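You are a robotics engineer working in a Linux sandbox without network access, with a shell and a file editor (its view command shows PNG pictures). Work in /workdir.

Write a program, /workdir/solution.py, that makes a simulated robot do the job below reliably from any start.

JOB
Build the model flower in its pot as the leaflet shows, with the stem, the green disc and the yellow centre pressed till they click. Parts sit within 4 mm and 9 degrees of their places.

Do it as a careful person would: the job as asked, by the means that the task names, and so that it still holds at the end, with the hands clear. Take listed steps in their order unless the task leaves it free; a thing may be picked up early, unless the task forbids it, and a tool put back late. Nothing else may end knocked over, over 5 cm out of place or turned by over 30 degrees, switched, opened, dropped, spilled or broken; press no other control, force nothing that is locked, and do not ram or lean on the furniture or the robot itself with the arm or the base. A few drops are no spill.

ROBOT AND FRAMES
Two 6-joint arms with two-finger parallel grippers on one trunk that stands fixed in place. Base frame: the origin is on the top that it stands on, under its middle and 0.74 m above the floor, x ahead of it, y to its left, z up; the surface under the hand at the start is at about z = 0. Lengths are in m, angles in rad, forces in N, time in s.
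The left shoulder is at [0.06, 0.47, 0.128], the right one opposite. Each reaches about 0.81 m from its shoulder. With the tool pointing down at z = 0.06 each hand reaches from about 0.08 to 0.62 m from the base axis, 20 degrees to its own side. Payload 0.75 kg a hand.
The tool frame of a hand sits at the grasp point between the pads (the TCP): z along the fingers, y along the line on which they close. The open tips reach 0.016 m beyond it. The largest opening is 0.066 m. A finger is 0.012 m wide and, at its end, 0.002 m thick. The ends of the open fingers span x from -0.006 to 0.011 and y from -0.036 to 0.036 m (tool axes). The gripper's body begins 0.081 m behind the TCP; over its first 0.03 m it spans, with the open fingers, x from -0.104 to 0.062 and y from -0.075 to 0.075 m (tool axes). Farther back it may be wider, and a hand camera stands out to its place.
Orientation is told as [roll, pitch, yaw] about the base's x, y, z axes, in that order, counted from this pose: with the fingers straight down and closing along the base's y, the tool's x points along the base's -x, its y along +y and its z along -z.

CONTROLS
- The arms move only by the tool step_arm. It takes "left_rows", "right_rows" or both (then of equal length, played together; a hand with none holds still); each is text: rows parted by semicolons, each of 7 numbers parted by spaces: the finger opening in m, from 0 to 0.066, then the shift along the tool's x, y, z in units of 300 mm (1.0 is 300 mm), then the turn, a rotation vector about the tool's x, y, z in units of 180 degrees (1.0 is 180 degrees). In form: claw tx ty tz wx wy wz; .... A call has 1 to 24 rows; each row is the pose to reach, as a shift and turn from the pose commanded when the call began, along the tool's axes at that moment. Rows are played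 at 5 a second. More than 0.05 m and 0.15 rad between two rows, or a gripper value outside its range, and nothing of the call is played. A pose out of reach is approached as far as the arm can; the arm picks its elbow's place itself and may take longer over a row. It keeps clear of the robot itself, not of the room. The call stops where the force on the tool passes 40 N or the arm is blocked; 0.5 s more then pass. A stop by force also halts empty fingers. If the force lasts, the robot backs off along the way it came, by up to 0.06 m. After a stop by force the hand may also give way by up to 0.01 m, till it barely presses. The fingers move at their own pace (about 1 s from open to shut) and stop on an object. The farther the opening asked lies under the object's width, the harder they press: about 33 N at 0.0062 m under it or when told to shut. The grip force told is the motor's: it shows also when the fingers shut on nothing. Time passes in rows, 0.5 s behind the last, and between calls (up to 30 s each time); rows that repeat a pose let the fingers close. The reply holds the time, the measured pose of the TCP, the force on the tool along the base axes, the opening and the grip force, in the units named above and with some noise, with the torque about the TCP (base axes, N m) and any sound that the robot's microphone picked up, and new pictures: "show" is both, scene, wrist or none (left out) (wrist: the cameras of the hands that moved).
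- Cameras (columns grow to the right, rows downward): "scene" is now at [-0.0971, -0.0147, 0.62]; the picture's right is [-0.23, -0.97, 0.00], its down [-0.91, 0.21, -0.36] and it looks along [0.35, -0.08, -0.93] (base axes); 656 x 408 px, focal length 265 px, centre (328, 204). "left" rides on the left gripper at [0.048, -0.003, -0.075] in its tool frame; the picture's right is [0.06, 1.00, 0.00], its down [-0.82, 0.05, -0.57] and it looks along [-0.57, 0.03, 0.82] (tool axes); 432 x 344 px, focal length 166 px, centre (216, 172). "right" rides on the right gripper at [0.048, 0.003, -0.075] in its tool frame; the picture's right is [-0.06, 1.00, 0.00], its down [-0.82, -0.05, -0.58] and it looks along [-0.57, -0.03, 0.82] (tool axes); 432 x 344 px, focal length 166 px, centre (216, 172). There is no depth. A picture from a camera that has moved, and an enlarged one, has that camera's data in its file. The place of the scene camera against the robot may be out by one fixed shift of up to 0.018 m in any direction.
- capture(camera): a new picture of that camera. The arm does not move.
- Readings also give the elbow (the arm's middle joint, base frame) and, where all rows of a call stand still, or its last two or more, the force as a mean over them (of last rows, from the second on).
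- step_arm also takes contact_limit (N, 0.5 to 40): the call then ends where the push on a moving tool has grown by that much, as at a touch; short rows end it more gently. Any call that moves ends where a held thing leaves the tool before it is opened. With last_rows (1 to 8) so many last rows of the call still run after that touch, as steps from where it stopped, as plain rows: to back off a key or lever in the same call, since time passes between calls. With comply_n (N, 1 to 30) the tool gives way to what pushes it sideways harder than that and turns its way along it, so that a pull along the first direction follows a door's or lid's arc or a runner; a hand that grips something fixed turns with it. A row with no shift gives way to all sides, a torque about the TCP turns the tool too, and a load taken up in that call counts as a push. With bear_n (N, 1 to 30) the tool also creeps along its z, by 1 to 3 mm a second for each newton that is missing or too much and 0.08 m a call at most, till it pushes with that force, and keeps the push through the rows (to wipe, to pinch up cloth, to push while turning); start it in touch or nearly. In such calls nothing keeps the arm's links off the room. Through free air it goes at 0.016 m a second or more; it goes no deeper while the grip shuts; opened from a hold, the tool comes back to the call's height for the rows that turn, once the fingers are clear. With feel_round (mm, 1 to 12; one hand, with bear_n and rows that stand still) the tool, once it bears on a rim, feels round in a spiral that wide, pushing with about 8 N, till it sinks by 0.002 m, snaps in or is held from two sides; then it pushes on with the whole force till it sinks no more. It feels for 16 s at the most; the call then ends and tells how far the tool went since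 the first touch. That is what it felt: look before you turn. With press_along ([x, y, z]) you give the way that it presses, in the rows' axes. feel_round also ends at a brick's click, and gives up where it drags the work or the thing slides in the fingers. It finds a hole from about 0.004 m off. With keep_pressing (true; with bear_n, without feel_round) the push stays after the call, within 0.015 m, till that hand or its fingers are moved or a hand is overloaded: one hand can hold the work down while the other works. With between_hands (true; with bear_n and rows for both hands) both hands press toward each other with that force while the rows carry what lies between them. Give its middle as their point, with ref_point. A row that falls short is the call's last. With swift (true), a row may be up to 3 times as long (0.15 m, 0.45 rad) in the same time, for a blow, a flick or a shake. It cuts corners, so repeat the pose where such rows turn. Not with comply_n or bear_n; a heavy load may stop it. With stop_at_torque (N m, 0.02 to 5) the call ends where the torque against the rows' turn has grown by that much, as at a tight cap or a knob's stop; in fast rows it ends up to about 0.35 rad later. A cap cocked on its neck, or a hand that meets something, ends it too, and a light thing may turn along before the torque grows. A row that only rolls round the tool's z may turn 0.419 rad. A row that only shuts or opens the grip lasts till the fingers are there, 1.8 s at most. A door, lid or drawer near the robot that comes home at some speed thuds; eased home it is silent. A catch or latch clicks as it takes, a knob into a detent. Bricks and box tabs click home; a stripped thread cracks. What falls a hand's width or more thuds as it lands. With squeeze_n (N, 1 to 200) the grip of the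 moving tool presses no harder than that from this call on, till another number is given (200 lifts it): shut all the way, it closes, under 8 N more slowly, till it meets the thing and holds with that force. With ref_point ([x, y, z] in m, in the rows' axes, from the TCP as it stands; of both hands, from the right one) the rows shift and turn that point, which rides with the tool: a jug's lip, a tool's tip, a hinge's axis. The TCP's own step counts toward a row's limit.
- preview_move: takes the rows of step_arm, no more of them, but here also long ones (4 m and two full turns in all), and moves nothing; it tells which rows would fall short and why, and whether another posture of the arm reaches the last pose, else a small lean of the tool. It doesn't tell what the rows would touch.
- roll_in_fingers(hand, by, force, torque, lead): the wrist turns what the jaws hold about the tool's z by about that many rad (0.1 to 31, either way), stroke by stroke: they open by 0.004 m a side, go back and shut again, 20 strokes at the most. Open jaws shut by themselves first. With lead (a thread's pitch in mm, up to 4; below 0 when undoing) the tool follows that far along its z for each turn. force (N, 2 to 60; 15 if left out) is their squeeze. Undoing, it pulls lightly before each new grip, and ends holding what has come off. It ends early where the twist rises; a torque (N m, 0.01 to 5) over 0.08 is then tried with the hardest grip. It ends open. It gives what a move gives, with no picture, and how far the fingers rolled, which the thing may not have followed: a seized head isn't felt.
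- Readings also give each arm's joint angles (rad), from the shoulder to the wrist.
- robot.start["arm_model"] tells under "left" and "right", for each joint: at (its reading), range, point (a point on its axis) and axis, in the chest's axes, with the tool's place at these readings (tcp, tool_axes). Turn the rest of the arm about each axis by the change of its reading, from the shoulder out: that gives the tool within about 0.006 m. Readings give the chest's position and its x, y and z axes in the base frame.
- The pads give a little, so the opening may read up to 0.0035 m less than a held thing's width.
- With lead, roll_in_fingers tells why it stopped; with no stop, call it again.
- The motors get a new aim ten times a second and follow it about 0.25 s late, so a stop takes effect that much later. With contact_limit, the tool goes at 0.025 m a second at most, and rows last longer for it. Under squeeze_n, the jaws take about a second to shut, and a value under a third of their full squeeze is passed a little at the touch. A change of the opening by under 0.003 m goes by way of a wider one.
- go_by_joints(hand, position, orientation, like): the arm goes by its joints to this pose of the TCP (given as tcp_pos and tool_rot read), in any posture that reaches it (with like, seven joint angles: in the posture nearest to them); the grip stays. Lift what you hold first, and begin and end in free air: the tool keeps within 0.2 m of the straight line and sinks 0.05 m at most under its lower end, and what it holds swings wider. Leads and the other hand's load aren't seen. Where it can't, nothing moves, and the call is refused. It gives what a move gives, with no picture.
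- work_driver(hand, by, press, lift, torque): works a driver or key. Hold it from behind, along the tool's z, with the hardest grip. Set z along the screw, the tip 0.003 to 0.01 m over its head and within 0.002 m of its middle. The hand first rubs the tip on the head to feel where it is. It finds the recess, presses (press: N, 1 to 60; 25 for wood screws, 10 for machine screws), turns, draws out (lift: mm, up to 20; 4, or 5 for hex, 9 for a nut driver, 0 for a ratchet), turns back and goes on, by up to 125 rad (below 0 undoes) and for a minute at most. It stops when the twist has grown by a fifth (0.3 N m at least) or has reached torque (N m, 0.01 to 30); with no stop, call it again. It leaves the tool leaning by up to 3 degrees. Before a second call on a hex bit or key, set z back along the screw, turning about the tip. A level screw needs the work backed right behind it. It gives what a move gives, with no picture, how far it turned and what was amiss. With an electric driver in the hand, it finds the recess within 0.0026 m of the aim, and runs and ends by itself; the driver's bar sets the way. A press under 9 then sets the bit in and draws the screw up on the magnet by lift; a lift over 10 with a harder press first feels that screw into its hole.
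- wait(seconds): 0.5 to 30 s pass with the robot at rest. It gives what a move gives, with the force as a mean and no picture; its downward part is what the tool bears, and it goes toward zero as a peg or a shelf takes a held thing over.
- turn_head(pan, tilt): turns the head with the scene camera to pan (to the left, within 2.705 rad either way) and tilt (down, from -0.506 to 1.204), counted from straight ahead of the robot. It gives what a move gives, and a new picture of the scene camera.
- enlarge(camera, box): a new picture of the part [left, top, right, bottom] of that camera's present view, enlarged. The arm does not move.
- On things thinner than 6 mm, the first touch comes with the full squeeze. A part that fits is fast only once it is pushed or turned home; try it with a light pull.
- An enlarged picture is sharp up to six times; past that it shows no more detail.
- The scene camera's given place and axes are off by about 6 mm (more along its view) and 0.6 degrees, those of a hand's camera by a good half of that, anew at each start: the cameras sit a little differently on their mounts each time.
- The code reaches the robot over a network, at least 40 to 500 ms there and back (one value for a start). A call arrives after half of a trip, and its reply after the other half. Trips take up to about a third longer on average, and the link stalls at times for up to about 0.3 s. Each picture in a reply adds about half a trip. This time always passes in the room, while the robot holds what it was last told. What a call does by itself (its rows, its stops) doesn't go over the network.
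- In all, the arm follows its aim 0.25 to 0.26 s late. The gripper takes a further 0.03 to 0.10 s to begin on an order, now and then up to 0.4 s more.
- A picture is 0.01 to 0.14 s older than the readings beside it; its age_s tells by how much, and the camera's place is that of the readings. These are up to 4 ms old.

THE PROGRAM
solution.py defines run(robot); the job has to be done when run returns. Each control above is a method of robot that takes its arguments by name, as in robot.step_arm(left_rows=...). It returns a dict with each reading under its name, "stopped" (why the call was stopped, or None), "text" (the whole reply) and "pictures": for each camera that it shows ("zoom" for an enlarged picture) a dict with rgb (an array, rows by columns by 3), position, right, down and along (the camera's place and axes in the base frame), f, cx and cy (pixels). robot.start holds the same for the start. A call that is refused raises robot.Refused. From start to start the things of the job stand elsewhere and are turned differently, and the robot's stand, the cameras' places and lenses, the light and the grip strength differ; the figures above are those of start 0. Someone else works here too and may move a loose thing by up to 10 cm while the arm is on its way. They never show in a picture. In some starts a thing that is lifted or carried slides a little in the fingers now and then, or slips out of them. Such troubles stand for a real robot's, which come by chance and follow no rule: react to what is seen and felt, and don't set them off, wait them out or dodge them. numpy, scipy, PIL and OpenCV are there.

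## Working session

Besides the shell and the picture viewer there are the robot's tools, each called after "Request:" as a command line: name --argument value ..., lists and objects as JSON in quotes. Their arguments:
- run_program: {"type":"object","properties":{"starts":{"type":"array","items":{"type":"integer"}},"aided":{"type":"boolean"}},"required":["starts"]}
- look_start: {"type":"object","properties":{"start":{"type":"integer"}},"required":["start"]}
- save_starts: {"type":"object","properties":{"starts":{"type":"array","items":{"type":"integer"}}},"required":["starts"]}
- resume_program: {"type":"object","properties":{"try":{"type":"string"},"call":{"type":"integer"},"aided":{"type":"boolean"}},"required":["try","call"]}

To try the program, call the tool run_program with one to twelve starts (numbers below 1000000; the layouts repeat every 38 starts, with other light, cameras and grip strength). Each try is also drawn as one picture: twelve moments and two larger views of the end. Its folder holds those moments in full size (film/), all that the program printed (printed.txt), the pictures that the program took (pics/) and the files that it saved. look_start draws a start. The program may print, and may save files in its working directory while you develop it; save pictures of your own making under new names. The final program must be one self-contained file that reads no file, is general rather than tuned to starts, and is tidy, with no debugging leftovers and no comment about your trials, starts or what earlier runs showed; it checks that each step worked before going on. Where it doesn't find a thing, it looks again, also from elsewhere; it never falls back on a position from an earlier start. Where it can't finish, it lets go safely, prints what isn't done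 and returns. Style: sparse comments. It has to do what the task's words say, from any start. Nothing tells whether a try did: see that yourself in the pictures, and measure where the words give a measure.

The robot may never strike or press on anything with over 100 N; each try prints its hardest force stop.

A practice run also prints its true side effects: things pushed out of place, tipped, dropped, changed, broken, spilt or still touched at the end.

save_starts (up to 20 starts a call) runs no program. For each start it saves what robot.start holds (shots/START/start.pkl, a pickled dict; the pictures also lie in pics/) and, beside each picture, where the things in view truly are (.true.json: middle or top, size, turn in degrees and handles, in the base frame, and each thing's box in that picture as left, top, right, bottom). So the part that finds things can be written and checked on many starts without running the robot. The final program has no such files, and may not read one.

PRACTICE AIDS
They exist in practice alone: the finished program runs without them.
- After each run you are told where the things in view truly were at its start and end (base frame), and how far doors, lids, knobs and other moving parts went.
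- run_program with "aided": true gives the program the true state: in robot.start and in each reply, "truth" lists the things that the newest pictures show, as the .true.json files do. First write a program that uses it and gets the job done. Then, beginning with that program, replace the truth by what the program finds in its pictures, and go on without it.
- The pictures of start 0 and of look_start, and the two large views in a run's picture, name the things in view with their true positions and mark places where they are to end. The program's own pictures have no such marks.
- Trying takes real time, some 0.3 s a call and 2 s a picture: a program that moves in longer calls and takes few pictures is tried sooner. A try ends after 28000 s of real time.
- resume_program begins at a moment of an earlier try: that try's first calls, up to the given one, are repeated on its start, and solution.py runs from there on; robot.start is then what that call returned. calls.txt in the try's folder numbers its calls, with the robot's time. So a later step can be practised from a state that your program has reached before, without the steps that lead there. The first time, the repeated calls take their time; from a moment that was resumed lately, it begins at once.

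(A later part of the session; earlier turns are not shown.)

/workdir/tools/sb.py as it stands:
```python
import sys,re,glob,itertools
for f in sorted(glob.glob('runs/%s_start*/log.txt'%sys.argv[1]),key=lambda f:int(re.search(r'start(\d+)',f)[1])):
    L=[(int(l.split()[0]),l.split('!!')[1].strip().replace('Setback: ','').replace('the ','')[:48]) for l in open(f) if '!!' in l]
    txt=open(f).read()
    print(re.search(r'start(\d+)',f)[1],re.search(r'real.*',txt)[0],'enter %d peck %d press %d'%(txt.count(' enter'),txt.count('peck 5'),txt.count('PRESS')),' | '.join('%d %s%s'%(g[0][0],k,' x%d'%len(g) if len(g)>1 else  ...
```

Request:
run_program --starts '[2082,2057,2093,2046,2032,2080,1001,68]' --aided true

```text
start 2082: the program ran to its end; ended at 1139 s after 817 calls; force stops 0; side effects: none; picture: runs/038_start2082/film.png
truly, at the start (base frame, m): weighted flower pot middle [0.248, 0.014, 0.033], turned -42.0 degrees; model petal middle [0.287, 0.237, 0.009], turned 86.0 degrees; model petal middle [0.371, -0.046, 0.003], turned 12.0 degrees; model petal middle [0.253, 0.426, 0.003], turned -87.0 degrees; model petal middle [0.391, 0.042, 0.003], turned 173.0 degrees; model petal middle [0.358, -0.373, 0.008], turned -149.0 degrees; model petal middle [0.212, -0.164, 0.016], turned -28.0 degrees; model petal middle [0.258, -0.293, 0.009], turned -76.0 degrees; model petal middle [0.283, -0.103, 0.008], turned -86.0 degrees; model leaf middle [0.018, 0.177, 0.005], turned 146.0 degrees; model leaf middle [0.062, -0.257, 0.005], turned 107.0 degrees; model stem middle [0.34, 0.165, 0.075], turned -90.0 degrees; slotted blossom disc middle [0.348, -0.22, 0.025], turned 12.0 degrees; yellow flower centre middle [0.454, 0.273,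 0.011], turned 175.0 degrees; stem parts board middle [0.28, 0.225, 0.012], turned -90.0 degrees; blossom parts board middle [0.28, -0.245, 0.012], turned -90.0 degrees
truly, at the end (base frame, m): weighted flower pot middle [0.248, 0.014, 0.033], turned -42.0 degrees; model petal middle [0.285, -0.022, 0.2], turned -43.0 degrees; model petal middle [0.299, 0.016, 0.2], turned 2.0 degrees; model petal middle [0.249, -0.038, 0.2], turned -88.0 degrees; model petal middle [0.21, 0.05, 0.2], turned 137.0 degrees; model petal middle [0.246, 0.065, 0.2], turned 92.0 degrees; model petal middle [0.196, 0.012, 0.2], turned -178.0 degrees; model petal middle [0.283, 0.052, 0.2], turned 46.0 degrees; model petal middle [0.212, -0.024, 0.2], turned -133.0 degrees; model leaf middle [0.201, 0.056, 0.091], turned 138.0 degrees; model leaf middle [0.294, -0.028, 0.091], turned -42.0 degrees; model stem middle [0.248, 0.014, 0.117], turned 47.0 degrees; slotted blossom disc middle [0.248, 0.014, 0.19], turned 47.0 degrees; yellow flower centre middle [0.248, 0.014, 0.211], turned 104.0 degrees; blossom parts board middle [0.28, -0.239, 0.012], turned -91.0 degrees; stem parts board middle [0.28, 0.225, 0.012], turned -90.0 degrees
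 1138 !! The flower is built.

start 2057: the program ran to its end; ended at 1377 s after 930 calls; force stops 1, the hardest at 43 N; side effects: none; picture: runs/038_start2057/film.png
truly, at the start (base frame, m): weighted flower pot middle [0.31, 0.04, 0.033], turned -93.0 degrees; model petal middle [0.226, 0.34, 0.014], turned 156.0 degrees; model petal middle [0.157, 0.19, 0.003], turned -28.0 degrees; model petal middle [0.334, 0.244, 0.009], turned -79.0 degrees; model petal middle [0.358, 0.143, 0.006], turned -78.0 degrees; model petal middle [0.317, -0.331, 0.003], turned -31.0 degrees; model petal middle [0.54, -0.307, 0.003], turned 101.0 degrees; model petal middle [0.213, -0.125, 0.013], turned -163.0 degrees; model petal middle [0.241, -0.047, 0.003], turned -170.0 degrees; model leaf middle [0.507, 0.23, 0.014], turned 58.0 degrees; model leaf middle [0.447, -0.009, 0.005], turned 91.0 degrees; model stem middle [0.385, 0.209, 0.075], turned -85.0 degrees; slotted blossom disc middle [0.427, -0.129, 0.025], turned 38.0 degrees; yellow flower centre middle [0.249, 0.458, 0.011], turned 142.0 degrees; blossom parts board middle [0.33, -0.195, 0.012], turned -90.0 degrees; stem parts board middle [0.32, 0.264, 0.012], turned -85.0 degrees
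truly, at the end (base frame, m): weighted flower pot middle [0.31, 0.04, 0.033], turned -93.0 degrees; model petal middle [0.258, 0.042, 0.2], turned 178.0 degrees; model petal middle [0.308, -0.012, 0.2], turned -92.0 degrees; model petal middle [0.345, 0.002, 0.2], turned -47.0 degrees; model petal middle [0.361, 0.038, 0.2], turned -2.0 degrees; model petal middle [0.273, 0.004, 0.2], turned -137.0 degrees; model petal middle [0.311, 0.092, 0.2], turned 88.0 degrees; model petal middle [0.348, 0.075, 0.2], turned 43.0 degrees; model petal middle [0.275, 0.078, 0.2], turned 133.0 degrees; model leaf middle [0.306, -0.023, 0.091], turned -93.0 degrees; model leaf middle [0.313, 0.103, 0.091], turned 87.0 degrees; model stem middle [0.31, 0.04, 0.117], turned 90.0 degrees; slotted blossom disc middle [0.31, 0.04, 0.19], turned 178.0 degrees; yellow flower centre middle [0.31, 0.04, 0.211], turned -72.0 degrees; stem parts board middle [0.316, 0.267, 0.012], turned -84.0 degrees; blossom parts board middle [0.329, -0.199, 0.012], turned -90.0 degrees
 1375 !! The flower is built.

start 2093: the program ran to its end; ended at 1313 s after 1061 calls; force stops 0; side effects: none; picture: runs/038_start2093/film.png
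truly, at the start (base frame, m): weighted flower pot middle [0.312, -0.021, 0.033], turned -173.0 degrees; model petal middle [0.356, 0.226, 0.016], turned 78.0 degrees; model petal middle [0.45, 0.316, 0.003], turned 168.0 degrees; model petal middle [0.3, 0.087, 0.011], turned -59.0 degrees; model petal middle [0.178, 0.152, 0.003], turned 117.0 degrees; model petal middle [0.257, -0.116, 0.003], turned -161.0 degrees; model petal middle [0.081, -0.211, 0.003], turned 57.0 degrees; model petal middle [0.38, -0.235, 0.01], turned -103.0 degrees; model petal middle [0.474, -0.364, 0.006], turned 44.0 degrees; model leaf middle [0.273, 0.311, 0.008], turned -108.0 degrees; model leaf middle [0.389, -0.332, 0.011], turned -29.0 degrees; model stem middle [0.39, 0.115, 0.075], turned -90.0 degrees; slotted blossom disc middle [0.434, -0.063, 0.019], turned -126.0 degrees; yellow flower centre middle [0.433, 0.219, 0.017], turned 94.0 degrees; blossom parts board middle [0.33, -0.295, 0.012], turned -90.0 degrees; stem parts board middle [0.33, 0.175, 0.012], turned -90.0 degrees
truly, at the end (base frame, m): weighted flower pot middle [0.312, -0.02, 0.033], turned -172.0 degrees; model petal middle [0.356, 0.226, 0.017], turned 88.0 degrees; model petal middle [0.353, -0.052, 0.2], turned -38.0 degrees; model petal middle [0.318, -0.071, 0.2], turned -83.0 degrees; model petal middle [0.272, 0.012, 0.2], turned 142.0 degrees; model petal middle [0.28, -0.061, 0.2], turned -128.0 degrees; model petal middle [0.306, 0.031, 0.2], turned 97.0 degrees; model petal middle [0.344, 0.02, 0.2], turned 52.0 degrees; model petal middle [0.364, -0.015, 0.2], turned 7.0 degrees; model leaf middle [0.374, -0.012, 0.091], turned 8.0 degrees; model leaf middle [0.25, -0.029, 0.091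], turned -172.0 degrees; model stem middle [0.312, -0.02, 0.117], turned -87.0 degrees; slotted blossom disc middle [0.312, -0.02, 0.19], turned -83.0 degrees; yellow flower centre middle [0.433, 0.219, 0.017], turned 94.0 degrees; blossom parts board middle [0.33, -0.295, 0.012], turned -90.0 degrees
 1313 !! Not done: petal, centre.

start 2046: the program ran to its end; ended at 1144 s after 807 calls; force stops 0; side effects: none; picture: runs/038_start2046/film.png
truly, at the start (base frame, m): weighted flower pot middle [0.27, -0.102, 0.033], turned -1.0 degrees; model petal middle [0.18, 0.21, 0.003], turned -84.0 degrees; model petal middle [0.33, 0.369, 0.003], turned 70.0 degrees; model petal middle [0.531, 0.312, 0.003], turned -93.0 degrees; model petal middle [0.269, 0.054, 0.006], turned 170.0 degrees; model petal middle [0.445, -0.005, 0.003], turned -43.0 degrees; model petal middle [0.324, -0.506, 0.003], turned 133.0 degrees; model petal middle [0.299, -0.193, 0.009], turned -172.0 degrees; model petal middle [0.459, -0.406, 0.008], turned 6.0 degrees; model leaf middle [0.107, 0.145, 0.005], turned 104.0 degrees; model leaf middle [0.387, -0.338, 0.011], turned -23.0 degrees; model stem middle [0.39, 0.115, 0.075], turned -90.0 degrees; slotted blossom disc middle [0.076, -0.123, 0.019], turned 180.0 degrees; yellow flower centre middle [0.234, 0.357, 0.011], turned -48.0 degrees; stem parts board middle [0.33, 0.175, 0.012], turned -90.0 degrees; blossom parts board middle [0.33, -0.295, 0.012], turned -90.0 degrees
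truly, at the end (base frame, m): weighted flower pot middle [0.27, -0.102, 0.033], turned -1.0 degrees; model petal middle [0.218, -0.1, 0.2], turned 179.0 degrees; model petal middle [0.271, -0.05, 0.2], turned 89.0 degrees; model petal middle [0.305, -0.139, 0.2], turned -46.0 degrees; model petal middle [0.321, -0.103, 0.2], turned -1.0 degrees; model petal middle [0.268, -0.153, 0.2], turned -91.0 degrees; model petal middle [0.233, -0.138, 0.2], turned -136.0 degrees; model petal middle [0.234, -0.064, 0.2], turned 134.0 degrees; model petal middle [0.307, -0.066, 0.2], turned 44.0 degrees; model leaf middle [0.207, -0.101, 0.091], turned 179.0 degrees; model leaf middle [0.332, -0.102, 0.091], turned -1.0 degrees; model stem middle [0.27, -0.102, 0.117], turned 0.0 degrees; slotted blossom disc middle [0.27, -0.102, 0.19], turned 179.0 degrees; yellow flower centre middle [0.27, -0.102, 0.211], turned 35.0 degrees; blossom parts board middle [0.33, -0.295, 0.012], turned -90.0 degrees; stem parts board middle [0.33, 0.177, 0.012], turned -90.0 degrees
 1142 !! The flower is built.

start 2032: the program ran to its end; ended at 1055 s after 606 calls; force stops 0; side effects: none; picture: runs/038_start2032/film.png
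truly, at the start (base frame, m): weighted flower pot middle [0.357, -0.084, 0.033], turned -120.0 degrees; model petal middle [0.13, 0.022, 0.003], turned 155.0 degrees; model petal middle [0.118, 0.343, 0.003], turned -155.0 degrees; model petal middle [0.39, 0.047, 0.008], turned 54.0 degrees; model petal middle [0.353, 0.236, 0.009], turned -168.0 degrees; model petal middle [0.123, -0.168, 0.008], turned -23.0 degrees; model petal middle [0.374, -0.358, 0.011], turned -1.0 degrees; model petal middle [0.116, -0.326, 0.007], turned -177.0 degrees; model petal middle [0.315, -0.446, 0.003], turned -170.0 degrees; model leaf middle [0.21, 0.027, 0.009], turned 128.0 degrees; model leaf middle [0.333, -0.242, 0.011], turned -179.0 degrees; model stem middle [0.34, 0.115, 0.075], turned -90.0 degrees; slotted blossom disc middle [0.208, -0.457, 0.019], turned 16.0 degrees; yellow flower centre middle [0.232, 0.124, 0.017], turned -33.0 degrees; blossom parts board middle [0.28, -0.295, 0.012], turned -90.0 degrees; stem parts board middle [0.28, 0.175, 0.012], turned -90.0 degrees
truly, at the end (base frame, m): weighted flower pot middle [0.357, -0.084, 0.033], turned -120.0 degrees; model petal middle [0.13, 0.022, 0.003], turned 155.0 degrees; model petal middle [0.118, 0.343, 0.003], turned -155.0 degrees; model petal middle [0.391, 0.047, 0.008], turned 54.0 degrees; model petal middle [0.353, 0.237, 0.009], turned -168.0 degrees; model petal middle [0.123, -0.168, 0.008], turned -22.0 degrees; model petal middle [0.374, -0.358, 0.011], turned -1.0 degrees; model petal middle [0.116, -0.326, 0.007], turned -177.0 degrees; model petal middle [0.315, -0.446, 0.003], turned -170.0 degrees; model leaf middle [0.192, -0.095, 0.005], turned 120.0 degrees; model leaf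 middle [0.325, -0.138, 0.091], turned -120.0 degrees; model stem middle [0.357, -0.084, 0.117], turned 148.0 degrees; slotted blossom disc middle [0.208, -0.457, 0.019], turned 16.0 degrees; yellow flower centre middle [0.232, 0.125, 0.017], turned -33.0 degrees; blossom parts board middle [0.28, -0.295, 0.012], turned -90.0 degrees; stem parts board middle [0.28, 0.175, 0.012], turned -90.0 degrees
 1054 !! Not done: leaf, disc, petal, petal, petal, petal, petal, petal, petal, petal, centre.

start 2080: the program ran to its end; ended at 1083 s after 782 calls; force stops 0; side effects: none; picture: runs/038_start2080/film.png
truly, at the start (base frame, m): weighted flower pot middle [0.379, -0.022, 0.033], turned -86.0 degrees; model petal middle [0.462, 0.083, 0.007], turned -68.0 degrees; model petal middle [0.523, 0.261, 0.003], turned 85.0 degrees; model petal middle [0.086, 0.087, 0.003], turned 132.0 degrees; model petal middle [0.274, 0.062, 0.013], turned -1.0 degrees; model petal middle [0.22, -0.199, 0.008], turned 27.0 degrees; model petal middle [0.419, -0.312, 0.009], turned -13.0 degrees; model petal middle [0.163, -0.32, 0.003], turned 112.0 degrees; model petal middle [0.346, -0.247, 0.009], turned 78.0 degrees; model leaf middle [0.192, -0.022, 0.005], turned -148.0 degrees; model leaf middle [0.466, -0.418, 0.008], turned -58.0 degrees; model stem middle [0.39, 0.115, 0.075], turned -90.0 degrees; slotted blossom disc middle [0.445, -0.24, 0.025], turned 23.0 degrees; yellow flower centre middle [0.188, 0.351, 0.011], turned -19.0 degrees; blossom parts board middle [0.33, -0.295, 0.012], turned -90.0 degrees; stem parts board middle [0.33, 0.175, 0.012], turned -90.0 degrees
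truly, at the end (base frame, m): weighted flower pot middle [0.379, -0.022, 0.033], turned -86.0 degrees; model petal middle [0.383, -0.073, 0.2], turned -86.0 degrees; model petal middle [0.34, 0.013, 0.2], turned 139.0 degrees; model petal middle [0.43, -0.018, 0.2], turned 4.0 degrees; model petal middle [0.418, -0.056, 0.2], turned -41.0 degrees; model petal middle [0.376, 0.03, 0.2], turned 94.0 degrees; model petal middle [0.327, -0.025, 0.2], turned -176.0 degrees; model petal middle [0.345, -0.061, 0.2], turned -131.0 degrees; model petal middle [0.413, 0.017, 0.2], turned 49.0 degrees; model leaf middle [0.375, 0.041, 0.091], turned 94.0 degrees; model leaf middle [0.383, -0.084, 0.091], turned -86.0 degrees; model stem middle [0.379, -0.022, 0.117], turned -87.0 degrees; slotted blossom disc middle [0.379, -0.022, 0.19], turned -176.0 degrees; yellow flower centre middle [0.379, -0.022, 0.211], turned -134.0 degrees; blossom parts board middle [0.33, -0.295, 0.012], turned -90.0 degrees; stem parts board middle [0.33, 0.175, 0.012], turned -90.0 degrees
 1081 !! The flower is built.

start 1001: the program ran to its end; ended at 1181 s after 839 calls; force stops 0; side effects: none; picture: runs/038_start1001/film.png
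truly, at the start (base frame, m): weighted flower pot middle [0.293, 0.059, 0.033], turned 12.0 degrees; model petal middle [0.456, 0.226, 0.009], turned 41.0 degrees; model petal middle [0.455, 0.014, 0.003], turned -162.0 degrees; model petal middle [0.261, 0.328, 0.015], turned -72.0 degrees; model petal middle [0.367, 0.456, 0.003], turned 134.0 degrees; model petal middle [0.165, -0.288, 0.006], turned -145.0 degrees; model petal middle [0.305, -0.089, 0.01], turned 94.0 degrees; model petal middle [0.295, -0.211, 0.009], turned 125.0 degrees; model petal middle [0.381, -0.254, 0.009], turned 13.0 degrees; model leaf middle [0.447, 0.329, 0.008], turned 150.0 degrees; model leaf middle [0.338, -0.324, 0.005], turned -1.0 degrees; model stem middle [0.39, 0.215, 0.075], turned -90.0 degrees; slotted blossom disc middle [0.403, -0.155, 0.025], turned 137.0 degrees; yellow flower centre middle [0.254, 0.47, 0.011], turned -69.0 degrees; blossom parts board middle [0.312, -0.183, 0.012], turned -90.0 degrees; model flower leaflet middle [0.606, 0.033, 0.133], turned -92.0 degrees
truly, at the end (base frame, m): weighted flower pot middle [0.293, 0.059, 0.033], turned 12.0 degrees; model petal middle [0.303, 0.008, 0.2], turned -78.0 degrees; model petal middle [0.242, 0.049, 0.2], turned -168.0 degrees; model petal middle [0.336, 0.031, 0.2], turned -33.0 degrees; model petal middle [0.25, 0.087, 0.2], turned 147.0 degrees; model petal middle [0.343, 0.07, 0.2], turned 11.0 degrees; model petal middle [0.282, 0.11, 0.2], turned 102.0 degrees; model petal middle [0.265, 0.016, 0.2], turned -124.0 degrees; model petal middle [0.321, 0.102, 0.2], turned 56.0 degrees; model leaf middle [0.232, 0.046, 0.091], turned -168.0 degrees; model leaf middle [0.354, 0.072, 0.091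], turned 12.0 degrees; model stem middle [0.293, 0.059, 0.117], turned -77.0 degrees; slotted blossom disc middle [0.293, 0.059, 0.19], turned -78.0 degrees; yellow flower centre middle [0.293, 0.059, 0.211], turned -119.0 degrees; stem parts board middle [0.332, 0.274, 0.012], turned -90.0 degrees; blossom parts board middle [0.312, -0.183, 0.012], turned -90.0 degrees
 1179 !! The flower is built.

start 68: the program ran to its end; ended at 1268 s after 815 calls; force stops 0; side effects: none; picture: runs/038_start68/film.png
truly, at the start (base frame, m): weighted flower pot middle [0.248, 0.014, 0.033], turned -42.0 degrees; model petal middle [0.287, 0.237, 0.009], turned 86.0 degrees; model petal middle [0.371, -0.046, 0.003], turned 12.0 degrees; model petal middle [0.253, 0.426, 0.003], turned -87.0 degrees; model petal middle [0.391, 0.042, 0.003], turned 173.0 degrees; model petal middle [0.358, -0.373, 0.008], turned -149.0 degrees; model petal middle [0.212, -0.164, 0.016], turned -28.0 degrees; model petal middle [0.258, -0.293, 0.009], turned -76.0 degrees; model petal middle [0.283, -0.103, 0.008], turned -86.0 degrees; model leaf middle [0.018, 0.177, 0.005], turned 146.0 degrees; model leaf middle [0.062, -0.257, 0.005], turned 107.0 degrees; model stem middle [0.34, 0.165, 0.075], turned -90.0 degrees; slotted blossom disc middle [0.348, -0.22, 0.025], turned 12.0 degrees; yellow flower centre middle [0.454, 0.273, 0.011], turned 175.0 degrees; stem parts board middle [0.28, 0.225, 0.012], turned -90.0 degrees; blossom parts board middle [0.28, -0.245, 0.012], turned -90.0 degrees
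truly, at the end (base frame, m): weighted flower pot middle [0.248, 0.014, 0.033], turned -43.0 degrees; model petal middle [0.286, -0.021, 0.2], turned -42.0 degrees; model petal middle [0.3, 0.017, 0.2], turned 3.0 degrees; model petal middle [0.214, -0.024, 0.2], turned -132.0 degrees; model petal middle [0.21, 0.049, 0.2], turned 138.0 degrees; model petal middle [0.246, 0.065, 0.2], turned 93.0 degrees; model petal middle [0.197, 0.012, 0.2], turned -177.0 degrees; model petal middle [0.283, 0.052, 0.2], turned 48.0 degrees; model petal middle [0.251, -0.038, 0.2], turned -87.0 degrees; model leaf middle [0.202, 0.057, 0.091], turned 137.0 degrees; model leaf middle [0.294, -0.029, 0.091], turned -43.0 degrees; model stem middle [0.248, 0.014, 0.117], turned 47.0 degrees; slotted blossom disc middle [0.248, 0.014, 0.19], turned -132.0 degrees; yellow flower centre middle [0.248, 0.014, 0.211], turned 100.0 degrees; blossom parts board middle [0.281, -0.24, 0.012], turned -91.0 degrees; stem parts board middle [0.28, 0.225, 0.012], turned -90.0 degrees
 1265 !! The flower is built.
```

```bash
cd /workdir; ls; wc -l src/*.py; python3 tools/sb.py 038
```

```text
exp
mk.sh
pics
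runs
shots
solution.py
src
src_023
src_025
src_026
src_027
src_029
src_031
src_037
start0
tmp
tools
   154 src/a_kin.py
    78 src/b_shape.py
    75 src/c_parts.py
   389 src/d_vision.py
   205 src/e_arm.py
   124 src/f_plan.py
   316 src/g_survey.py
   276 src/h_holds.py
   566 src/i_job.py
  2183 total
68 real 1386 cpu 132 enter 13 peck 14 press 2 329 disc is not where it was. | 1071 right hand missed petal. | 1265 The flower is built.
1001 real 1271 cpu 126 enter 13 peck 18 press 1 790 left hand cannot get at petal. | 952 left arm stopped in row 1 (left hand): held thin | 1179 The flower is built.
2032 real 1009 cpu 91 enter 2 peck 2 press 0 280 right hand cannot get at leaf. x3 | 1054 Not done: leaf, disc, petal, petal, petal, petal
2046 real 1239 cpu 125 enter 13 peck 13 press 0 1142 The flower is built.
2057 real 1500 cpu 153 enter 13 peck 14 press 1 351 right arm stopped in row 13 (right hand): held t | 1059 left hand cannot get at petal. | 1091 left arm stopped in row 5 (left hand): force on  | 1122 left hand missed petal. | 1375 The flower is built.
2080 real 1147 cpu 101 enter 13 peck 16 press 1 292 disc is not where it was. | 1081 The flower is built.
2082 real 1284 cpu 128 enter 13 peck 15 press 2 946 right hand missed petal. | 1138 The flower is built.
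2093 real 1394 cpu 150 enter 11 peck 11 press 3 989 left hand missed petal. | 1006 no way found to take up petal. x8 | 1177 left hand cannot get at petal. | 1194 no way found to take up petal. x3 | 1266 left hand cannot get at petal. | 1291 no way found to take up petal. x2 | 1313 Not done: petal, centre.
```

```bash
cd /workdir; cat src/i_job.py
```

```text
# ---------------------------------------------------------------- the job

# Height of the mouth above the seat, and the elevation from which the other hand watches it.
MOUTH = {STEM: (0, 28), LEAF: (0, 28), DISC: (-0.023, 5), PETAL: (0, 28), CENTRE: (0.004, 10)}
PECK = 2.5 * MM
SLIPS = (EY, 12), (EY, 28), (EX, 20), (EY, 50), (EX, 45), (EY, 75), (EX, 80)


def over(seat, part, height, aside=(0, 0)):
    """The tool pose that holds the part above its seat."""
    return seat.world @ shift(*aside, height) @ inv(part.T)


def foot_of(part, seat):
    return apply(inv(seat.world) @ part.world, EZ * part.shape.low[2])[:2]


class Job:
    def __init__(self, robot):
        self.rng = np.random.default_rng(0)
        self.arms = {hand: Arm(robot, hand, self.heard) for hand in HANDS}
        self.bench = Bench(robot, list(self.arms.values()))
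        self.clicks, self.doubts, self.step, self.failures = 0, [], None, 0
        self.presses = collections.Counter()

    def heard(self, reply):
        sounds = ' '.join(line for line in reply['text'].splitlines() if line.startswith('heard'))
        self.clicks = max(self.clicks + sounds.count('snap') + sounds.count('click') - sounds.count('pop'), 0)
        for arm in self.arms.values():
            arm.note(reply)

    def clicked(self, part):
        """Whether the part and those under it have all clicked, and none has popped out again."""
        return part.shape in CLICKING[:self.clicks]

    def other(self, arm):
        return self.arms[OTHER[arm.hand]]

    def space(self, arm, more=()):
        other = self.other(arm)
        return Space(arm, self.bench.things + other.body + other.load + list(more), self.bench.wall)

    def sights(self, views, nodes):
        return [Sight(view, node, self.bench.blockers + self.bench.limbs) for view in views for node in nodes]

    # ------------------------------------------------------------ moving

    def go(self, arm, T):
        q = ik(arm.hand, T, 0.02)
        if q is None:
            raise Trouble('%s arm cannot reach' % arm.hand)
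        arm.forget()
        arm.travel(self.space(arm).route(q, self.rng))

    def park(self, arm):
        T = pose(DOWN, (0.28, 0.52 * SIDE[arm.hand], 0.28))
        if max(gap(arm.read, T)) > 0.05:
            self.go(arm, T)

    def post(self, arm, marks, blockers, elevation, distances, avoid, ghosts=()):
        """Bring the hand's camera to where it sees the marks."""
        arm.claw = FULL_OPEN
        options = self.space(arm, ghosts).lookouts(marks, blockers, elevation, distances, avoid, self.whim)
        for q in itertools.islice(options, 4):
            try:
                route = self.space(arm).route(q, self.rng)
            except Trouble:
                continue
            arm.forget()
            return arm.travel(route)
        raise Trouble('no place for the %s hand to look from' % arm.hand)

    def whim(self):
        return self.rng.uniform(0, min(self.failures + len(self.doubts), 4))

    # ------------------------------------------------------------ looking

    def from_above(self):
        """The table as each hand's camera in turn sees it from high up."""
        for arm in self.arms.values():
            self.go(arm, pose(DOWN, (0.14, 0.17 * SIDE[arm.hand], 0.29)))
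            top = arm.overview().overhead()
            self.park(arm)
            yield top

    def take_stock(self):
        bench = self.bench
        for arm in sorted(bench.arms, key=lambda arm: -SIDE[arm.hand] * arm.read[1, 3]):
            self.park(arm)
        bench.survey(self.from_above())
        doubtful = bench.proud + [part for part in bench.built if part.shape in CLICKING][-1:]
        bench.proud = [part for part in bench.built if part in doubtful and not self.clicked(part)]

    def search(self, shape):
        """Look with the hands' cameras where the scene camera may have missed a part."""
        bench = self.bench
        x, y, _ = bench.pot.middle
        places = [(x + 0.09, y), (x, y), (0.55, 0.3), (0.55, -0.3), (0.3, 0.3), (0.3, -0.3), (0.02, 0.2), (0.02, -0.2)]
        for (x, y), arm in itertools.product(places, self.arms.values()):
            if y * SIDE[arm.hand] < -0.15:
                continue
            try:
                self.post(arm, box(-20, 20, -20, 20, 10, 30) * MM + (x, y, 0), bench.blockers, 50, (0.24, 0.3), [EX])
            except Trouble:
                continue
            view = arm.overview()
            lock_on([(view, [bench.pot] + bench.boards + bench.built + bench.loose, arm.fingers)], arm.tool,
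                    bench.blockers + arm.fingers, 0.03, arm.trust())
            bench.discover(view, arm.look, arm.fingers)
            self.park(arm)
            if any(part.shape is shape for part in bench.loose):
                return
        raise Trouble('cannot find a %s' % NAMES[shape])

    def inspect(self, part):
        """Look at a loose part from two sides to learn just how it lies."""
        bench, shots = self.bench, []
        avoid = [unit(bench.scene.eye.world[:3, 3] - part.middle)]
        if part.shape in (PETAL, LEAF):
            avoid.append(unit(part.world[:3, 0] * [1, 1, 0]))
        marks = apply(part.world, part.shape.dots[::len(part.shape.dots) // 20]) + EZ * 0.003
        for arm in sorted(self.arms.values(), key=lambda arm: -SIDE[arm.hand] * part.middle[1]):
            while len(shots) < 2:
                try:
                    self.post(arm, marks, [node for node in bench.blockers if node is not part], 45, (0.16, 0.2), avoid)
                except Trouble:
                    self.park(arm)
                    break
                shots.append(arm.snapshot(part.middle, part.shape.radius + 0.04))
                avoid.append(unit(arm.eye.world[:3, 3] - part.middle))
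        if not shots or bench.pin_down(part, shots) < 0.42:
            bench.loose = [n for n in bench.loose if norm(n.middle - marks.mean(0)) > 0.08 and n is not part]
            raise Trouble('the %s is not where it was' % NAMES[part.shape])

    def refit(self, sights, free, arms, reaches):
        """Fit the free nodes together with the arms' tools, which stay near their readings."""
        pot = self.bench.pot
        prior = {pot: upright(pot.T[:3, 3] * [1, 1, 0], yaw_of(pot.T)), **{arm.tool: arm.read for arm in arms}}
        fit(sights, {**free, **{arm.tool: arm.trust() for arm in arms}}, reaches, prior)
        for arm in arms:
            arm.adopt()

    def aim(self, arm, part, first=False):
        """Learn where the tool is against the part that it approaches."""
        bench = self.bench
        view = arm.look(part.middle, part.shape.radius + (0.03 if first else 0.01))
        nodes = [part] + [node for node in bench.built + [bench.pot] if part in bench.built and node is not part]
        sights = self.sights([view], nodes)
        if first:
            lock_on([(view, nodes, arm.fingers)], arm.tool, bench.blockers + bench.limbs, 0.03, 0.5 * arm.trust())
        weights = slack(2, 3) if part is self.other(arm).held else slack(1, 0.4)
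        self.refit(sights, {part: weights}, [arm], (10, 6, 4, 3))
        if tally(sights) < 0.4:
            raise Trouble('the %s is not where it was' % NAMES[part.shape])

    def find_load(self, arm, views=None):
        """See how the part sits in the fingers; gives whether that was made out."""
        part = arm.held
        if arm.opening < 0.8 * MM:
            raise Trouble('the %s slipped out' % NAMES[part.shape])
        views = views or [eye.look(part.middle, part.shape.radius + 0.02) for eye in (arm, self.bench)]
        sights = self.sights(views, [part])
        unknown = best = 0.33, part.T, arm.tool.T
        for axis, angle in [(EY, 0)] + [(axis, s * angle) for axis, angle in SLIPS for s in (1, -1)]:
            part.T, arm.tool.T = pose(p=TIP) @ turn(axis, angle * DEG) @ pose(p=-TIP) @ unknown[1], unknown[2]
            self.refit(sights, {part: slack(3, 4)}, [arm], (24, 14, 8, 5, 3))
            best = max(best, (tally(sights) - abs(angle) ** 0.5 / 60, part.T, arm.tool.T), key=lambda b: b[0])
            if best[0] > 0.7:
                break
        _, part.T, arm.tool.T = best
        arm.adopt()
        return best is not unknown

    def check_load(self, arm):
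        name = NAMES[arm.held.shape]
        if not self.find_load(arm):
            self.lay_aside(arm)
            raise Trouble('the %s sat badly in the fingers' % name)

    def views_of(self, arm, part, point, radius):
        both = norm(part.middle - point) / 2 + max(part.shape.radius, 0.04)
        return [self.other(arm).look(point, radius), self.bench.look(point, radius),
                arm.look((part.middle + point) / 2, both)]

    def adjust(self, views, part, seat, weights):
        """Fit the part, the flower and the hands to all the pictures; gives for each whether it bears that out."""
        pot = self.bench.pot
        landmarks = [node for node in self.bench.built if node.shape is not LEAF and node is not part] + [pot]
        own, marks = self.sights(views, [part]), [self.sights([view], landmarks) for view in views]
        free = {seat.parent: slack([0.3, 0.3, 1], [0.3, 0.3, 1]), pot: slack([1.5, 1.5, 0.7], [0.3, 0.3, 1]),
                part: weights, **{node: slack(0.3, 1) for node in landmarks if node.shape is PETAL}}
        self.refit(own + sum(marks, []), free, self.bench.arms, (16, 10, 6, 4, 3))
        seen = tally(own) > 0.4 and max(sight.score() for sight in own[:2]) > 0.4
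        return [seen and (tally(group) > 0.3 or edge_count(group) < 40) for group in marks]

    def watch(self, arm, seat, afresh=False):
        """Where the held part is against its seat, from the other hand's, the scene and its own camera."""
        def agreed():
            return all(self.adjust(views, part, seat, slack(2, 3))[::2])

        part, other, bench = arm.held, self.other(arm), self.bench
        point = seat.world[:3, 3] + EZ * (MOUTH[part.shape][0] + (0.025 if afresh else 0.01))
        views = self.views_of(arm, part, point, 0.1 if afresh else 0.06)
        if not afresh:
            return inv(seat.world) @ part.world if agreed() else self.watch(arm, seat, True)
        blockers, flower, hand = bench.blockers + bench.limbs, bench.built[::-1] + [bench.pot], arm.fingers + [part]
        alike = [node for node in bench.built + bench.loose if node.shape.tint == part.shape.tint]
        fit(self.sights(views[2:], [part]), {part: slack(3, 2)}, (20, 12, 6, 3))
        lock_on([(views[0], flower, other.fingers + hand)], other.tool, blockers, 0.035, 0.5 * other.trust())
        lock_on([(view, [part], arm.fingers + alike) for view in views[:2]] + [(views[2], flower, hand)],
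                arm.tool, blockers, 0.02, 0.5 * arm.trust())
        if not (agreed() or self.find_load(arm, views) and agreed()):
            raise Trouble('cannot see the %s over its place' % NAMES[part.shape])
        return inv(seat.world) @ part.world

    def face(self, arm, part, seat, ghosts=((),)):
        """Bring the hand's camera to where it sees into the seat from the side, past the other arm's ghosts."""
        mouth, elevation = MOUTH[part.shape]
        avoid = [unit(self.bench.scene.eye.world[:3, 3] - seat.world[:3, 3])]
        if part.shape not in CLICKING:
            avoid.append(0.8 * seat.world[:3, 0])
        blockers = [n for n in self.bench.built if n is not part and (n.shape in (LEAF, PETAL) or part.shape is LEAF)]
        self.post(arm, apply(seat.world, box(-4, 4, -4, 4, 2, 8) * MM + EZ * mouth), [*ghosts[0], *blockers],
                  elevation, (0.19, 0.25), avoid, [node for ghost in ghosts for node in ghost])

    def sits(self, views, part, seat):
        """Whether a part that was let go is seen in its seat; if it is right down it is no longer proud."""
        part.T = seat.T @ shift(z=1.5 * MM)
        seen = self.adjust(views, part, seat, slack(3, 5))[0]
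        D = inv(seat.world) @ part.world
        if not seen or norm(D[:2, 3]) > 5 * MM or D[2, 3] > ENTRY[part.shape] - 2 * MM:
            part.T = seat.T.copy()
            return False
        leeway = 1 + 0.25 * self.presses[part]
        down = D[2, 3] < 2.2 * MM * leeway and tilt_of(D) < 8.5 * DEG * leeway
        if down and (part.shape not in CLICKING or self.presses[part] > 2):
            self.bench.proud.remove(part)
            if part.shape in CLICKING:
                self.clicks = CLICKING.index(part.shape) + 1
                print('The %s is pressed down, but no click was heard.' % NAMES[part.shape])
        return True

    # ------------------------------------------------------------ handling

    def take(self, arm, part, hold, opening):
        def at(back):
            return part.world @ hold.T @ shift(z=-back)

        def approach(back, step, within=None):
            arm.glide(at(back), step, within)
            self.aim(arm, part)
            return gap(arm.tool.T, at(back))[0]

        arm.claw = opening
        self.go(arm, at(STANDOFF))
        self.aim(arm, part, True)
        arm.way_out = -0.04 * at(0)[:3, 2]
        if approach(0.02, 0.012, 1.4 * MM) > 2 * MM:
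            approach(0.02, 0.012, MM)
        miss = approach(0, 0.005)
        if 1.2 * MM < miss < 6 * MM:
            miss = approach(0, 0.005, 0.8 * MM)
        if miss > 6 * MM:
            raise Trouble('the %s hand cannot get at the %s' % (arm.hand, NAMES[part.shape]))
        if miss < 2 * MM and part in self.bench.loose:
            arm.learn()
        arm.grip(0)
        # A part that twists in the grip may wedge or drop, so that is borne only when nothing else has worked.
        twisted = arm.opening < hold.width - 4.5 * MM and self.failures < 5
        if twisted or not 0.8 * MM < arm.opening < hold.width + 4 * MM:
            arm.grip(opening)
            raise Trouble('the %s hand missed the %s' % (arm.hand, NAMES[part.shape]))
        arm.way_out = None

    def pick(self, part, step):
        arm = self.arms[step.hold.hand]
        self.park(self.other(arm))
        self.take(arm, part, step.hold, step.where)
        self.bench.loose.remove(part)
        part.attach(arm.tool)
        arm.held, arm.hold, arm.way_out = part, step.hold, EZ * LIFT
        arm.glide(shift(z=LIFT) @ arm.tool.T, 0.005)
        arm.way_out = None

    def let_go(self, arm, parent=None):
        part, arm.way_out = arm.held, -0.04 * arm.tool.T[:3, 2]
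        with contextlib.suppress(Trouble):
            arm.glide(arm.tool.T)
        part.attach(parent)
        arm.held = None
        arm.grip(max(freeing(arm.hold), arm.opening + 0.004))
        self.back_off(arm)

    def back_off(self, arm):
        way, arm.way_out = arm.way_out, None
        if way is not None:
            arm.glide(pose(p=way) @ arm.tool.T, 0.006)

    def hand_over(self, giver, step):
        taker, part = self.other(giver), giver.held
        self.park(taker)
        self.go(giver, step.where @ inv(part.T))
        planned = part.T
        self.check_load(giver)
        if max(np.divide(gap(planned, part.T), (7 * MM, 10 * DEG))) > 1:
            raise Trouble('the %s turned in the fingers' % NAMES[part.shape])
        self.take(taker, part, step.hold, min(step.hold.width + 0.015, FULL_OPEN))
        taker.held, taker.hold = part, step.hold
        self.let_go(giver, taker.tool)
        self.park(giver)

    def set_down(self, arm, where):
        part = arm.held
        self.park(self.other(arm))
        self.go(arm, shift(z=0.04) @ where @ inv(part.T))
        self.find_load(arm)
        arm.way_out = EZ * LIFT
        arm.glide(where @ inv(part.T), 0.005)
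        self.bench.loose.append(part)
        self.let_go(arm)

    def find_socket(self, arm):
        """Show the disc's underside to the scene camera to learn how its square socket lies."""
        disc, eye, space, options = arm.held, self.bench.scene.eye.world[:3, 3], self.space(arm), []
        for _ in range(3000):
            p = self.rng.uniform((0.1, -0.05, 0.28), (0.3, 0.25, 0.45)) * [1, SIDE[arm.hand], 1]
            off = self.rng.uniform(-0.6, 0.6, 3) * [1, 1, 0]
            R = Rotation.align_vectors([p - eye], [EZ])[0].as_matrix() @ rot(off) @ rot(EZ * self.rng.uniform(0, 7))
            q = ik(arm.hand, pose(R, p) @ inv(disc.T), 0.1)
            if q is not None:
                options.append((2 * norm(off) + 0.3 * norm(q - arm.q) + 5 * p[2], q))
        for _, q in sorted(options, key=lambda option: option[0]):
            if space.room(q) > 0.025:
                self.go(arm, fk(arm.hand, q))
                break
        view = self.bench.look(disc.middle, 0.06)
        lock_on([(view, [disc], [])], arm.tool, arm.fingers, 0.025, 0.3 * arm.trust())
        sights, before, scores = self.sights([view], [disc]), disc.T, []
        for angle in (0, np.pi / 4):
            disc.T = before @ turn(EZ, angle)
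            fit(sights, {disc: slack(2, 4)}, (6, 4, 3))
            scores.append(sum(m.mean() for m in sights[0].matches()[1:]))
        disc.T = before @ turn(EZ, np.pi / 4 * np.argmax(scores))
        if abs(scores[0] - scores[1]) < 0.15:
            raise Trouble("cannot make out the disc's socket")

    def insert(self, arm, seat):
        part, entry = arm.held, ENTRY[arm.held.shape]
        self.park(self.other(arm))
        self.go(arm, over(seat, part, entry + HOVER))
        poses = over(seat, part, entry + 3 * MM), over(seat, part, 0), over(seat, part, 0) @ shift(z=-0.04)
        joints = [ik(arm.hand, T, 0) for T in poses] + [arm.q]
        self.face(self.other(arm), part, seat, [arm.ghost(q, freeing(arm.hold)) for q in joints if q is not None])
        self.watch(arm, seat, True)
        arm.way_out = EZ * (entry + 0.015)
        self.clicks = min(self.clicks, sum(node.shape in CLICKING for node in self.bench.built))
        self.enter(arm, seat)
        for each in self.arms.values():
            each.learn()
        if not self.clicked(part):
            self.send_home(arm, seat)
        self.leave(arm, seat)

    def line_up(self, arm, seat):
        part = arm.held
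        for _ in range(3):
            arm.glide(over(seat, part, ENTRY[part.shape] + PECK), 0.005, 0.8 * MM)
            D = self.watch(arm, seat)
            if norm(foot_of(part, seat)) < 1.2 * MM and norm(rotvec(D)) < 3 * DEG:
                break

    def enter(self, arm, seat):
        """Set the part lightly on its hole until it sinks in."""
        part, entry, drift = arm.held, ENTRY[arm.held.shape], np.zeros(2)
        for attempt in range(12):
            spot = self.rng.normal(0, 0.1 * MM * attempt, 2) * (attempt % 3 > 0)
            if attempt:
                arm.glide(over(seat, part, entry + PECK, spot - drift), 0.002)
            if attempt % 3 == 0:
                self.line_up(arm, seat)
            arm.push(over(seat, part, entry - PECK, spot - drift), 5)
            if self.clicked(part) or self.watch(arm, seat)[2, 3] < entry - PECK:
                return
            drift += 0.6 * np.clip(foot_of(part, seat) - spot, -1.5 * MM, 1.5 * MM)
        raise Trouble('the %s would not go in' % NAMES[part.shape])

    def send_home(self, arm, seat):
        """Push the part in as far as the fingers may follow it."""
        part, space = arm.held, self.space(arm)
        for height in np.arange(0, ENTRY[part.shape] - 5 * MM, MM):
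            if space.hand_room(over(seat, part, height), arm.opening) > -2 * MM:
                break
        arm.push(over(seat, part, height), 9 if part.shape in CLICKING else 2)
        if not self.clicked(part) and self.watch(arm, seat)[2, 3] > ENTRY[part.shape] - 3.5 * MM:
            raise Trouble('the %s sticks' % NAMES[part.shape])

    def leave(self, arm, seat):
        part = arm.held
        self.bench.built.append(part)
        self.bench.proud.append(part)
        self.let_go(arm, seat.parent)
        part.T = seat.T.copy()
        if not self.clicked(part):
            self.sits(self.views_of(arm, part, part.middle, 0.08), part, seat)

    def secure(self, part):
        """Look again at a part that may stand proud, and press it if it does."""
        bench = self.bench
        seat = Node(min(SEATS[part.shape], key=lambda T: gap(T, part.T)[1]), part.parent)
        arm = min(bench.arms, key=lambda arm: self.whim() - SIDE[arm.hand] * seat.world[1, 0] / 4)
        self.face(arm, part, seat)
        views = [eye.look(part.middle, 0.09) for eye in (arm, bench)]
        lock_on([(views[0], bench.built[::-1] + [bench.pot], arm.fingers)], arm.tool, bench.blockers + bench.limbs,
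                0.035, 0.5 * arm.trust())
        if not self.sits(views, part, seat):
            bench.built.remove(part)
            raise Trouble('the %s did not stay in' % NAMES[part.shape])
        if part in bench.proud:
            self.park(arm)
            self.press(part)

    def press(self, part):
        """Push a part home with the closed fingertips."""
        top = {STEM: (0, 0, 119.2), LEAF: (-2.5, 0, 15.3), DISC: (0, 0, 9.5), PETAL: (-1, 0, 3.8), CENTRE: (0, 0, 22)}
        planner, options = Planner(self.bench, part, {}, [], self.rng), []
        for hold in holds('top', 0, top[part.shape], 0.5, all_round(-EZ), (5, 20, 35)):
            T = part.world @ hold.T
            own = min(part.shape.distance(apply(hold.T, finger.dots)).min() for finger in FINGERS.values())
            cost = planner.through(hold, [(T, -2)], 0) + planner.through(hold, [(shift(z=0.03) @ T, 3)], 0.04)
            options.append((cost + risk(own + 2 * MM) + 3 * hold.T[2, 2] + self.whim(), hold))
        cost, hold = min(options, key=lambda option: option[0])
        if cost == NEVER:
            raise Trouble('cannot get at the %s to press it' % NAMES[part.shape])
        arm = self.arms[hold.hand]
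        arm.claw = 0.04
        self.go(arm, shift(z=0.03) @ part.world @ hold.T)
        self.aim(arm, part, True)
        arm.grip(0.001)
        arm.way_out, T = EZ * 0.03, part.world @ hold.T
        for force in (6, 11, 16) if part.shape in CLICKING else (5,):
            arm.glide(shift(z=4 * MM) @ T, 0.005, MM)
            arm.push(T, force + 2 * min(self.presses[part], 3))
            if self.clicked(part):
                break
        self.presses[part] += 1
        self.back_off(arm)

    # ------------------------------------------------------------ deciding

    def choose(self, shape):
        """The next part, and its seats priced so that the other parts keep those that suit them."""
        bench = self.bench
        if not any(part.shape is shape for part in bench.loose):
            self.search(shape)
        parts, seats = [part for part in bench.loose if part.shape is shape], bench.seats(shape)
        if COUNTS[shape] == 1:
            return parts[0], None
        ways = [hold for hold in HOLDS[shape] if hold.cost < NEVER]
        planners = [Planner(bench, part, {}, [], self.rng) for part in parts]
        picks = np.array([[planner.pick(hold, planner.part.world)[0] for hold in ways] for planner in planners])
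        puts = np.array([[planners[0].insertion(hold, seat.world) for seat in seats] for hold in ways])
        costs = np.minimum((picks[:, :, None] + puts).min(1), 8)
        # What lies by the pot is harder to get at once the flower spreads over it.
        costs += [[6 * ramp(norm((part.middle - bench.pot.middle)[:2]), 0.1, 0.16)] for part in parts]
        row, column = min(zip(*linear_sum_assignment(costs)), key=lambda pair: costs[pair] + self.whim())
        return parts[row], seats[column]

    def next_step(self, part, wanted, held=None):
        seats = {seat: 2.0 * bool(wanted and gap(seat.T, wanted.T)[0] > MM) for seat in self.bench.seats(part.shape)}
        self.step = Planner(self.bench, part, seats, self.doubts, self.rng).plan(held)[0]
        return self.step

    def advance(self, shape):
        """Bring one part of this shape to its seat, or to a better place on the table."""
        wanted = None
        if not any(arm.held for arm in self.arms.values()):
            part, wanted = self.choose(shape)
            self.inspect(part)
            self.pick(part, self.next_step(part, wanted))
        for arm in filter(lambda arm: arm.held, self.bench.arms * 4):
            self.check_load(arm)
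            if arm.held.shape is DISC and arm.hold.cost < NEVER:
                self.find_socket(arm)
            step = self.next_step(arm.held, wanted, dataclasses.replace(arm.hold, T=inv(arm.held.T)))
            if step.kind == 'pass':
                self.hand_over(arm, step)
            elif step.kind == 'rest':
                self.set_down(arm, step.where)
            elif step.kind == 'aside':
                self.lay_aside(arm)
            else:
                self.insert(arm, step.where)

    def lay_aside(self, arm):
        """Put down whatever the hand holds, however it hangs."""
        part, planner = arm.held, Planner(self.bench, arm.held, {}, [], self.rng)
        for spot in planner.spots:
            T = pose(rot(EZ * yaw_of(spot)) @ DOWN, apply(spot, part.shape.middle))
            T[2, 3] += lowest(spot, part.shape) + 2 * MM - min(lowest(T @ part.T, part.shape), apply(T, TIP)[2])
            if (planner.through(arm.hold, [(T, 0), (shift(z=0.04) @ T, 15)], freeing(arm.hold)) < 2.5
                    and planner.spaces[arm.hand].with_base.room(T @ part.T, part.shape) > 0):
                return self.set_down(arm, T @ part.T)
        raise Trouble('no room to put the %s down' % NAMES[part.shape])

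    def recover(self, give_up):
        for arm in self.arms.values():
            if arm.held:
                arm.grip(0)
                if arm.opening < 0.8 * MM:
                    arm.held = None
            self.back_off(arm)
        for arm in self.arms.values():
            if arm.held and give_up:
                self.lay_aside(arm)

    def undone(self):
        built = [part.shape for part in self.bench.built if part not in self.bench.proud]
        return [shape for shape, count in COUNTS.items() for _ in range(count - built.count(shape))]

    def calibrate(self):
        for arm in self.arms.values():
            arm.resync()
            self.park(arm)
            arm.calibrate()
        self.bench.calibrate()

    def build(self):
        fewest, rounds = len(self.undone()), 0
        while rounds < 16:
            rounds, self.step = rounds + 1, None
            try:
                if not self.bench.furnished:
                    self.calibrate()
                self.recover(self.failures % 3 == 2)
                self.take_stock()
                if not self.undone():
                    return
                if self.bench.proud and not any(arm.held for arm in self.bench.arms):
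                    self.secure(self.bench.proud[0])
                else:
                    self.advance(self.undone()[0])
                self.failures = 0
            except (Trouble, self.bench.robot.Refused) as trouble:
                print('Setback: %s.' % trouble)
                self.failures += 1
                self.doubts += [self.step] if self.step else []
            if len(self.undone()) < fewest:
                fewest, rounds, self.doubts = len(self.undone()), 0, []

    def withdraw(self):
        self.recover(True)
        for arm in self.arms.values():
            self.park(arm)


def run(robot):
    job = Job(robot)
    for stage in (job.build, job.withdraw):
        try:
            stage()
        except Exception as trouble:
            print('Stopped: %s.' % trouble)
    undone = ', '.join(NAMES[shape] for shape in job.undone())
    print('Not done: %s.' % undone if undone else 'The flower is built.')
```

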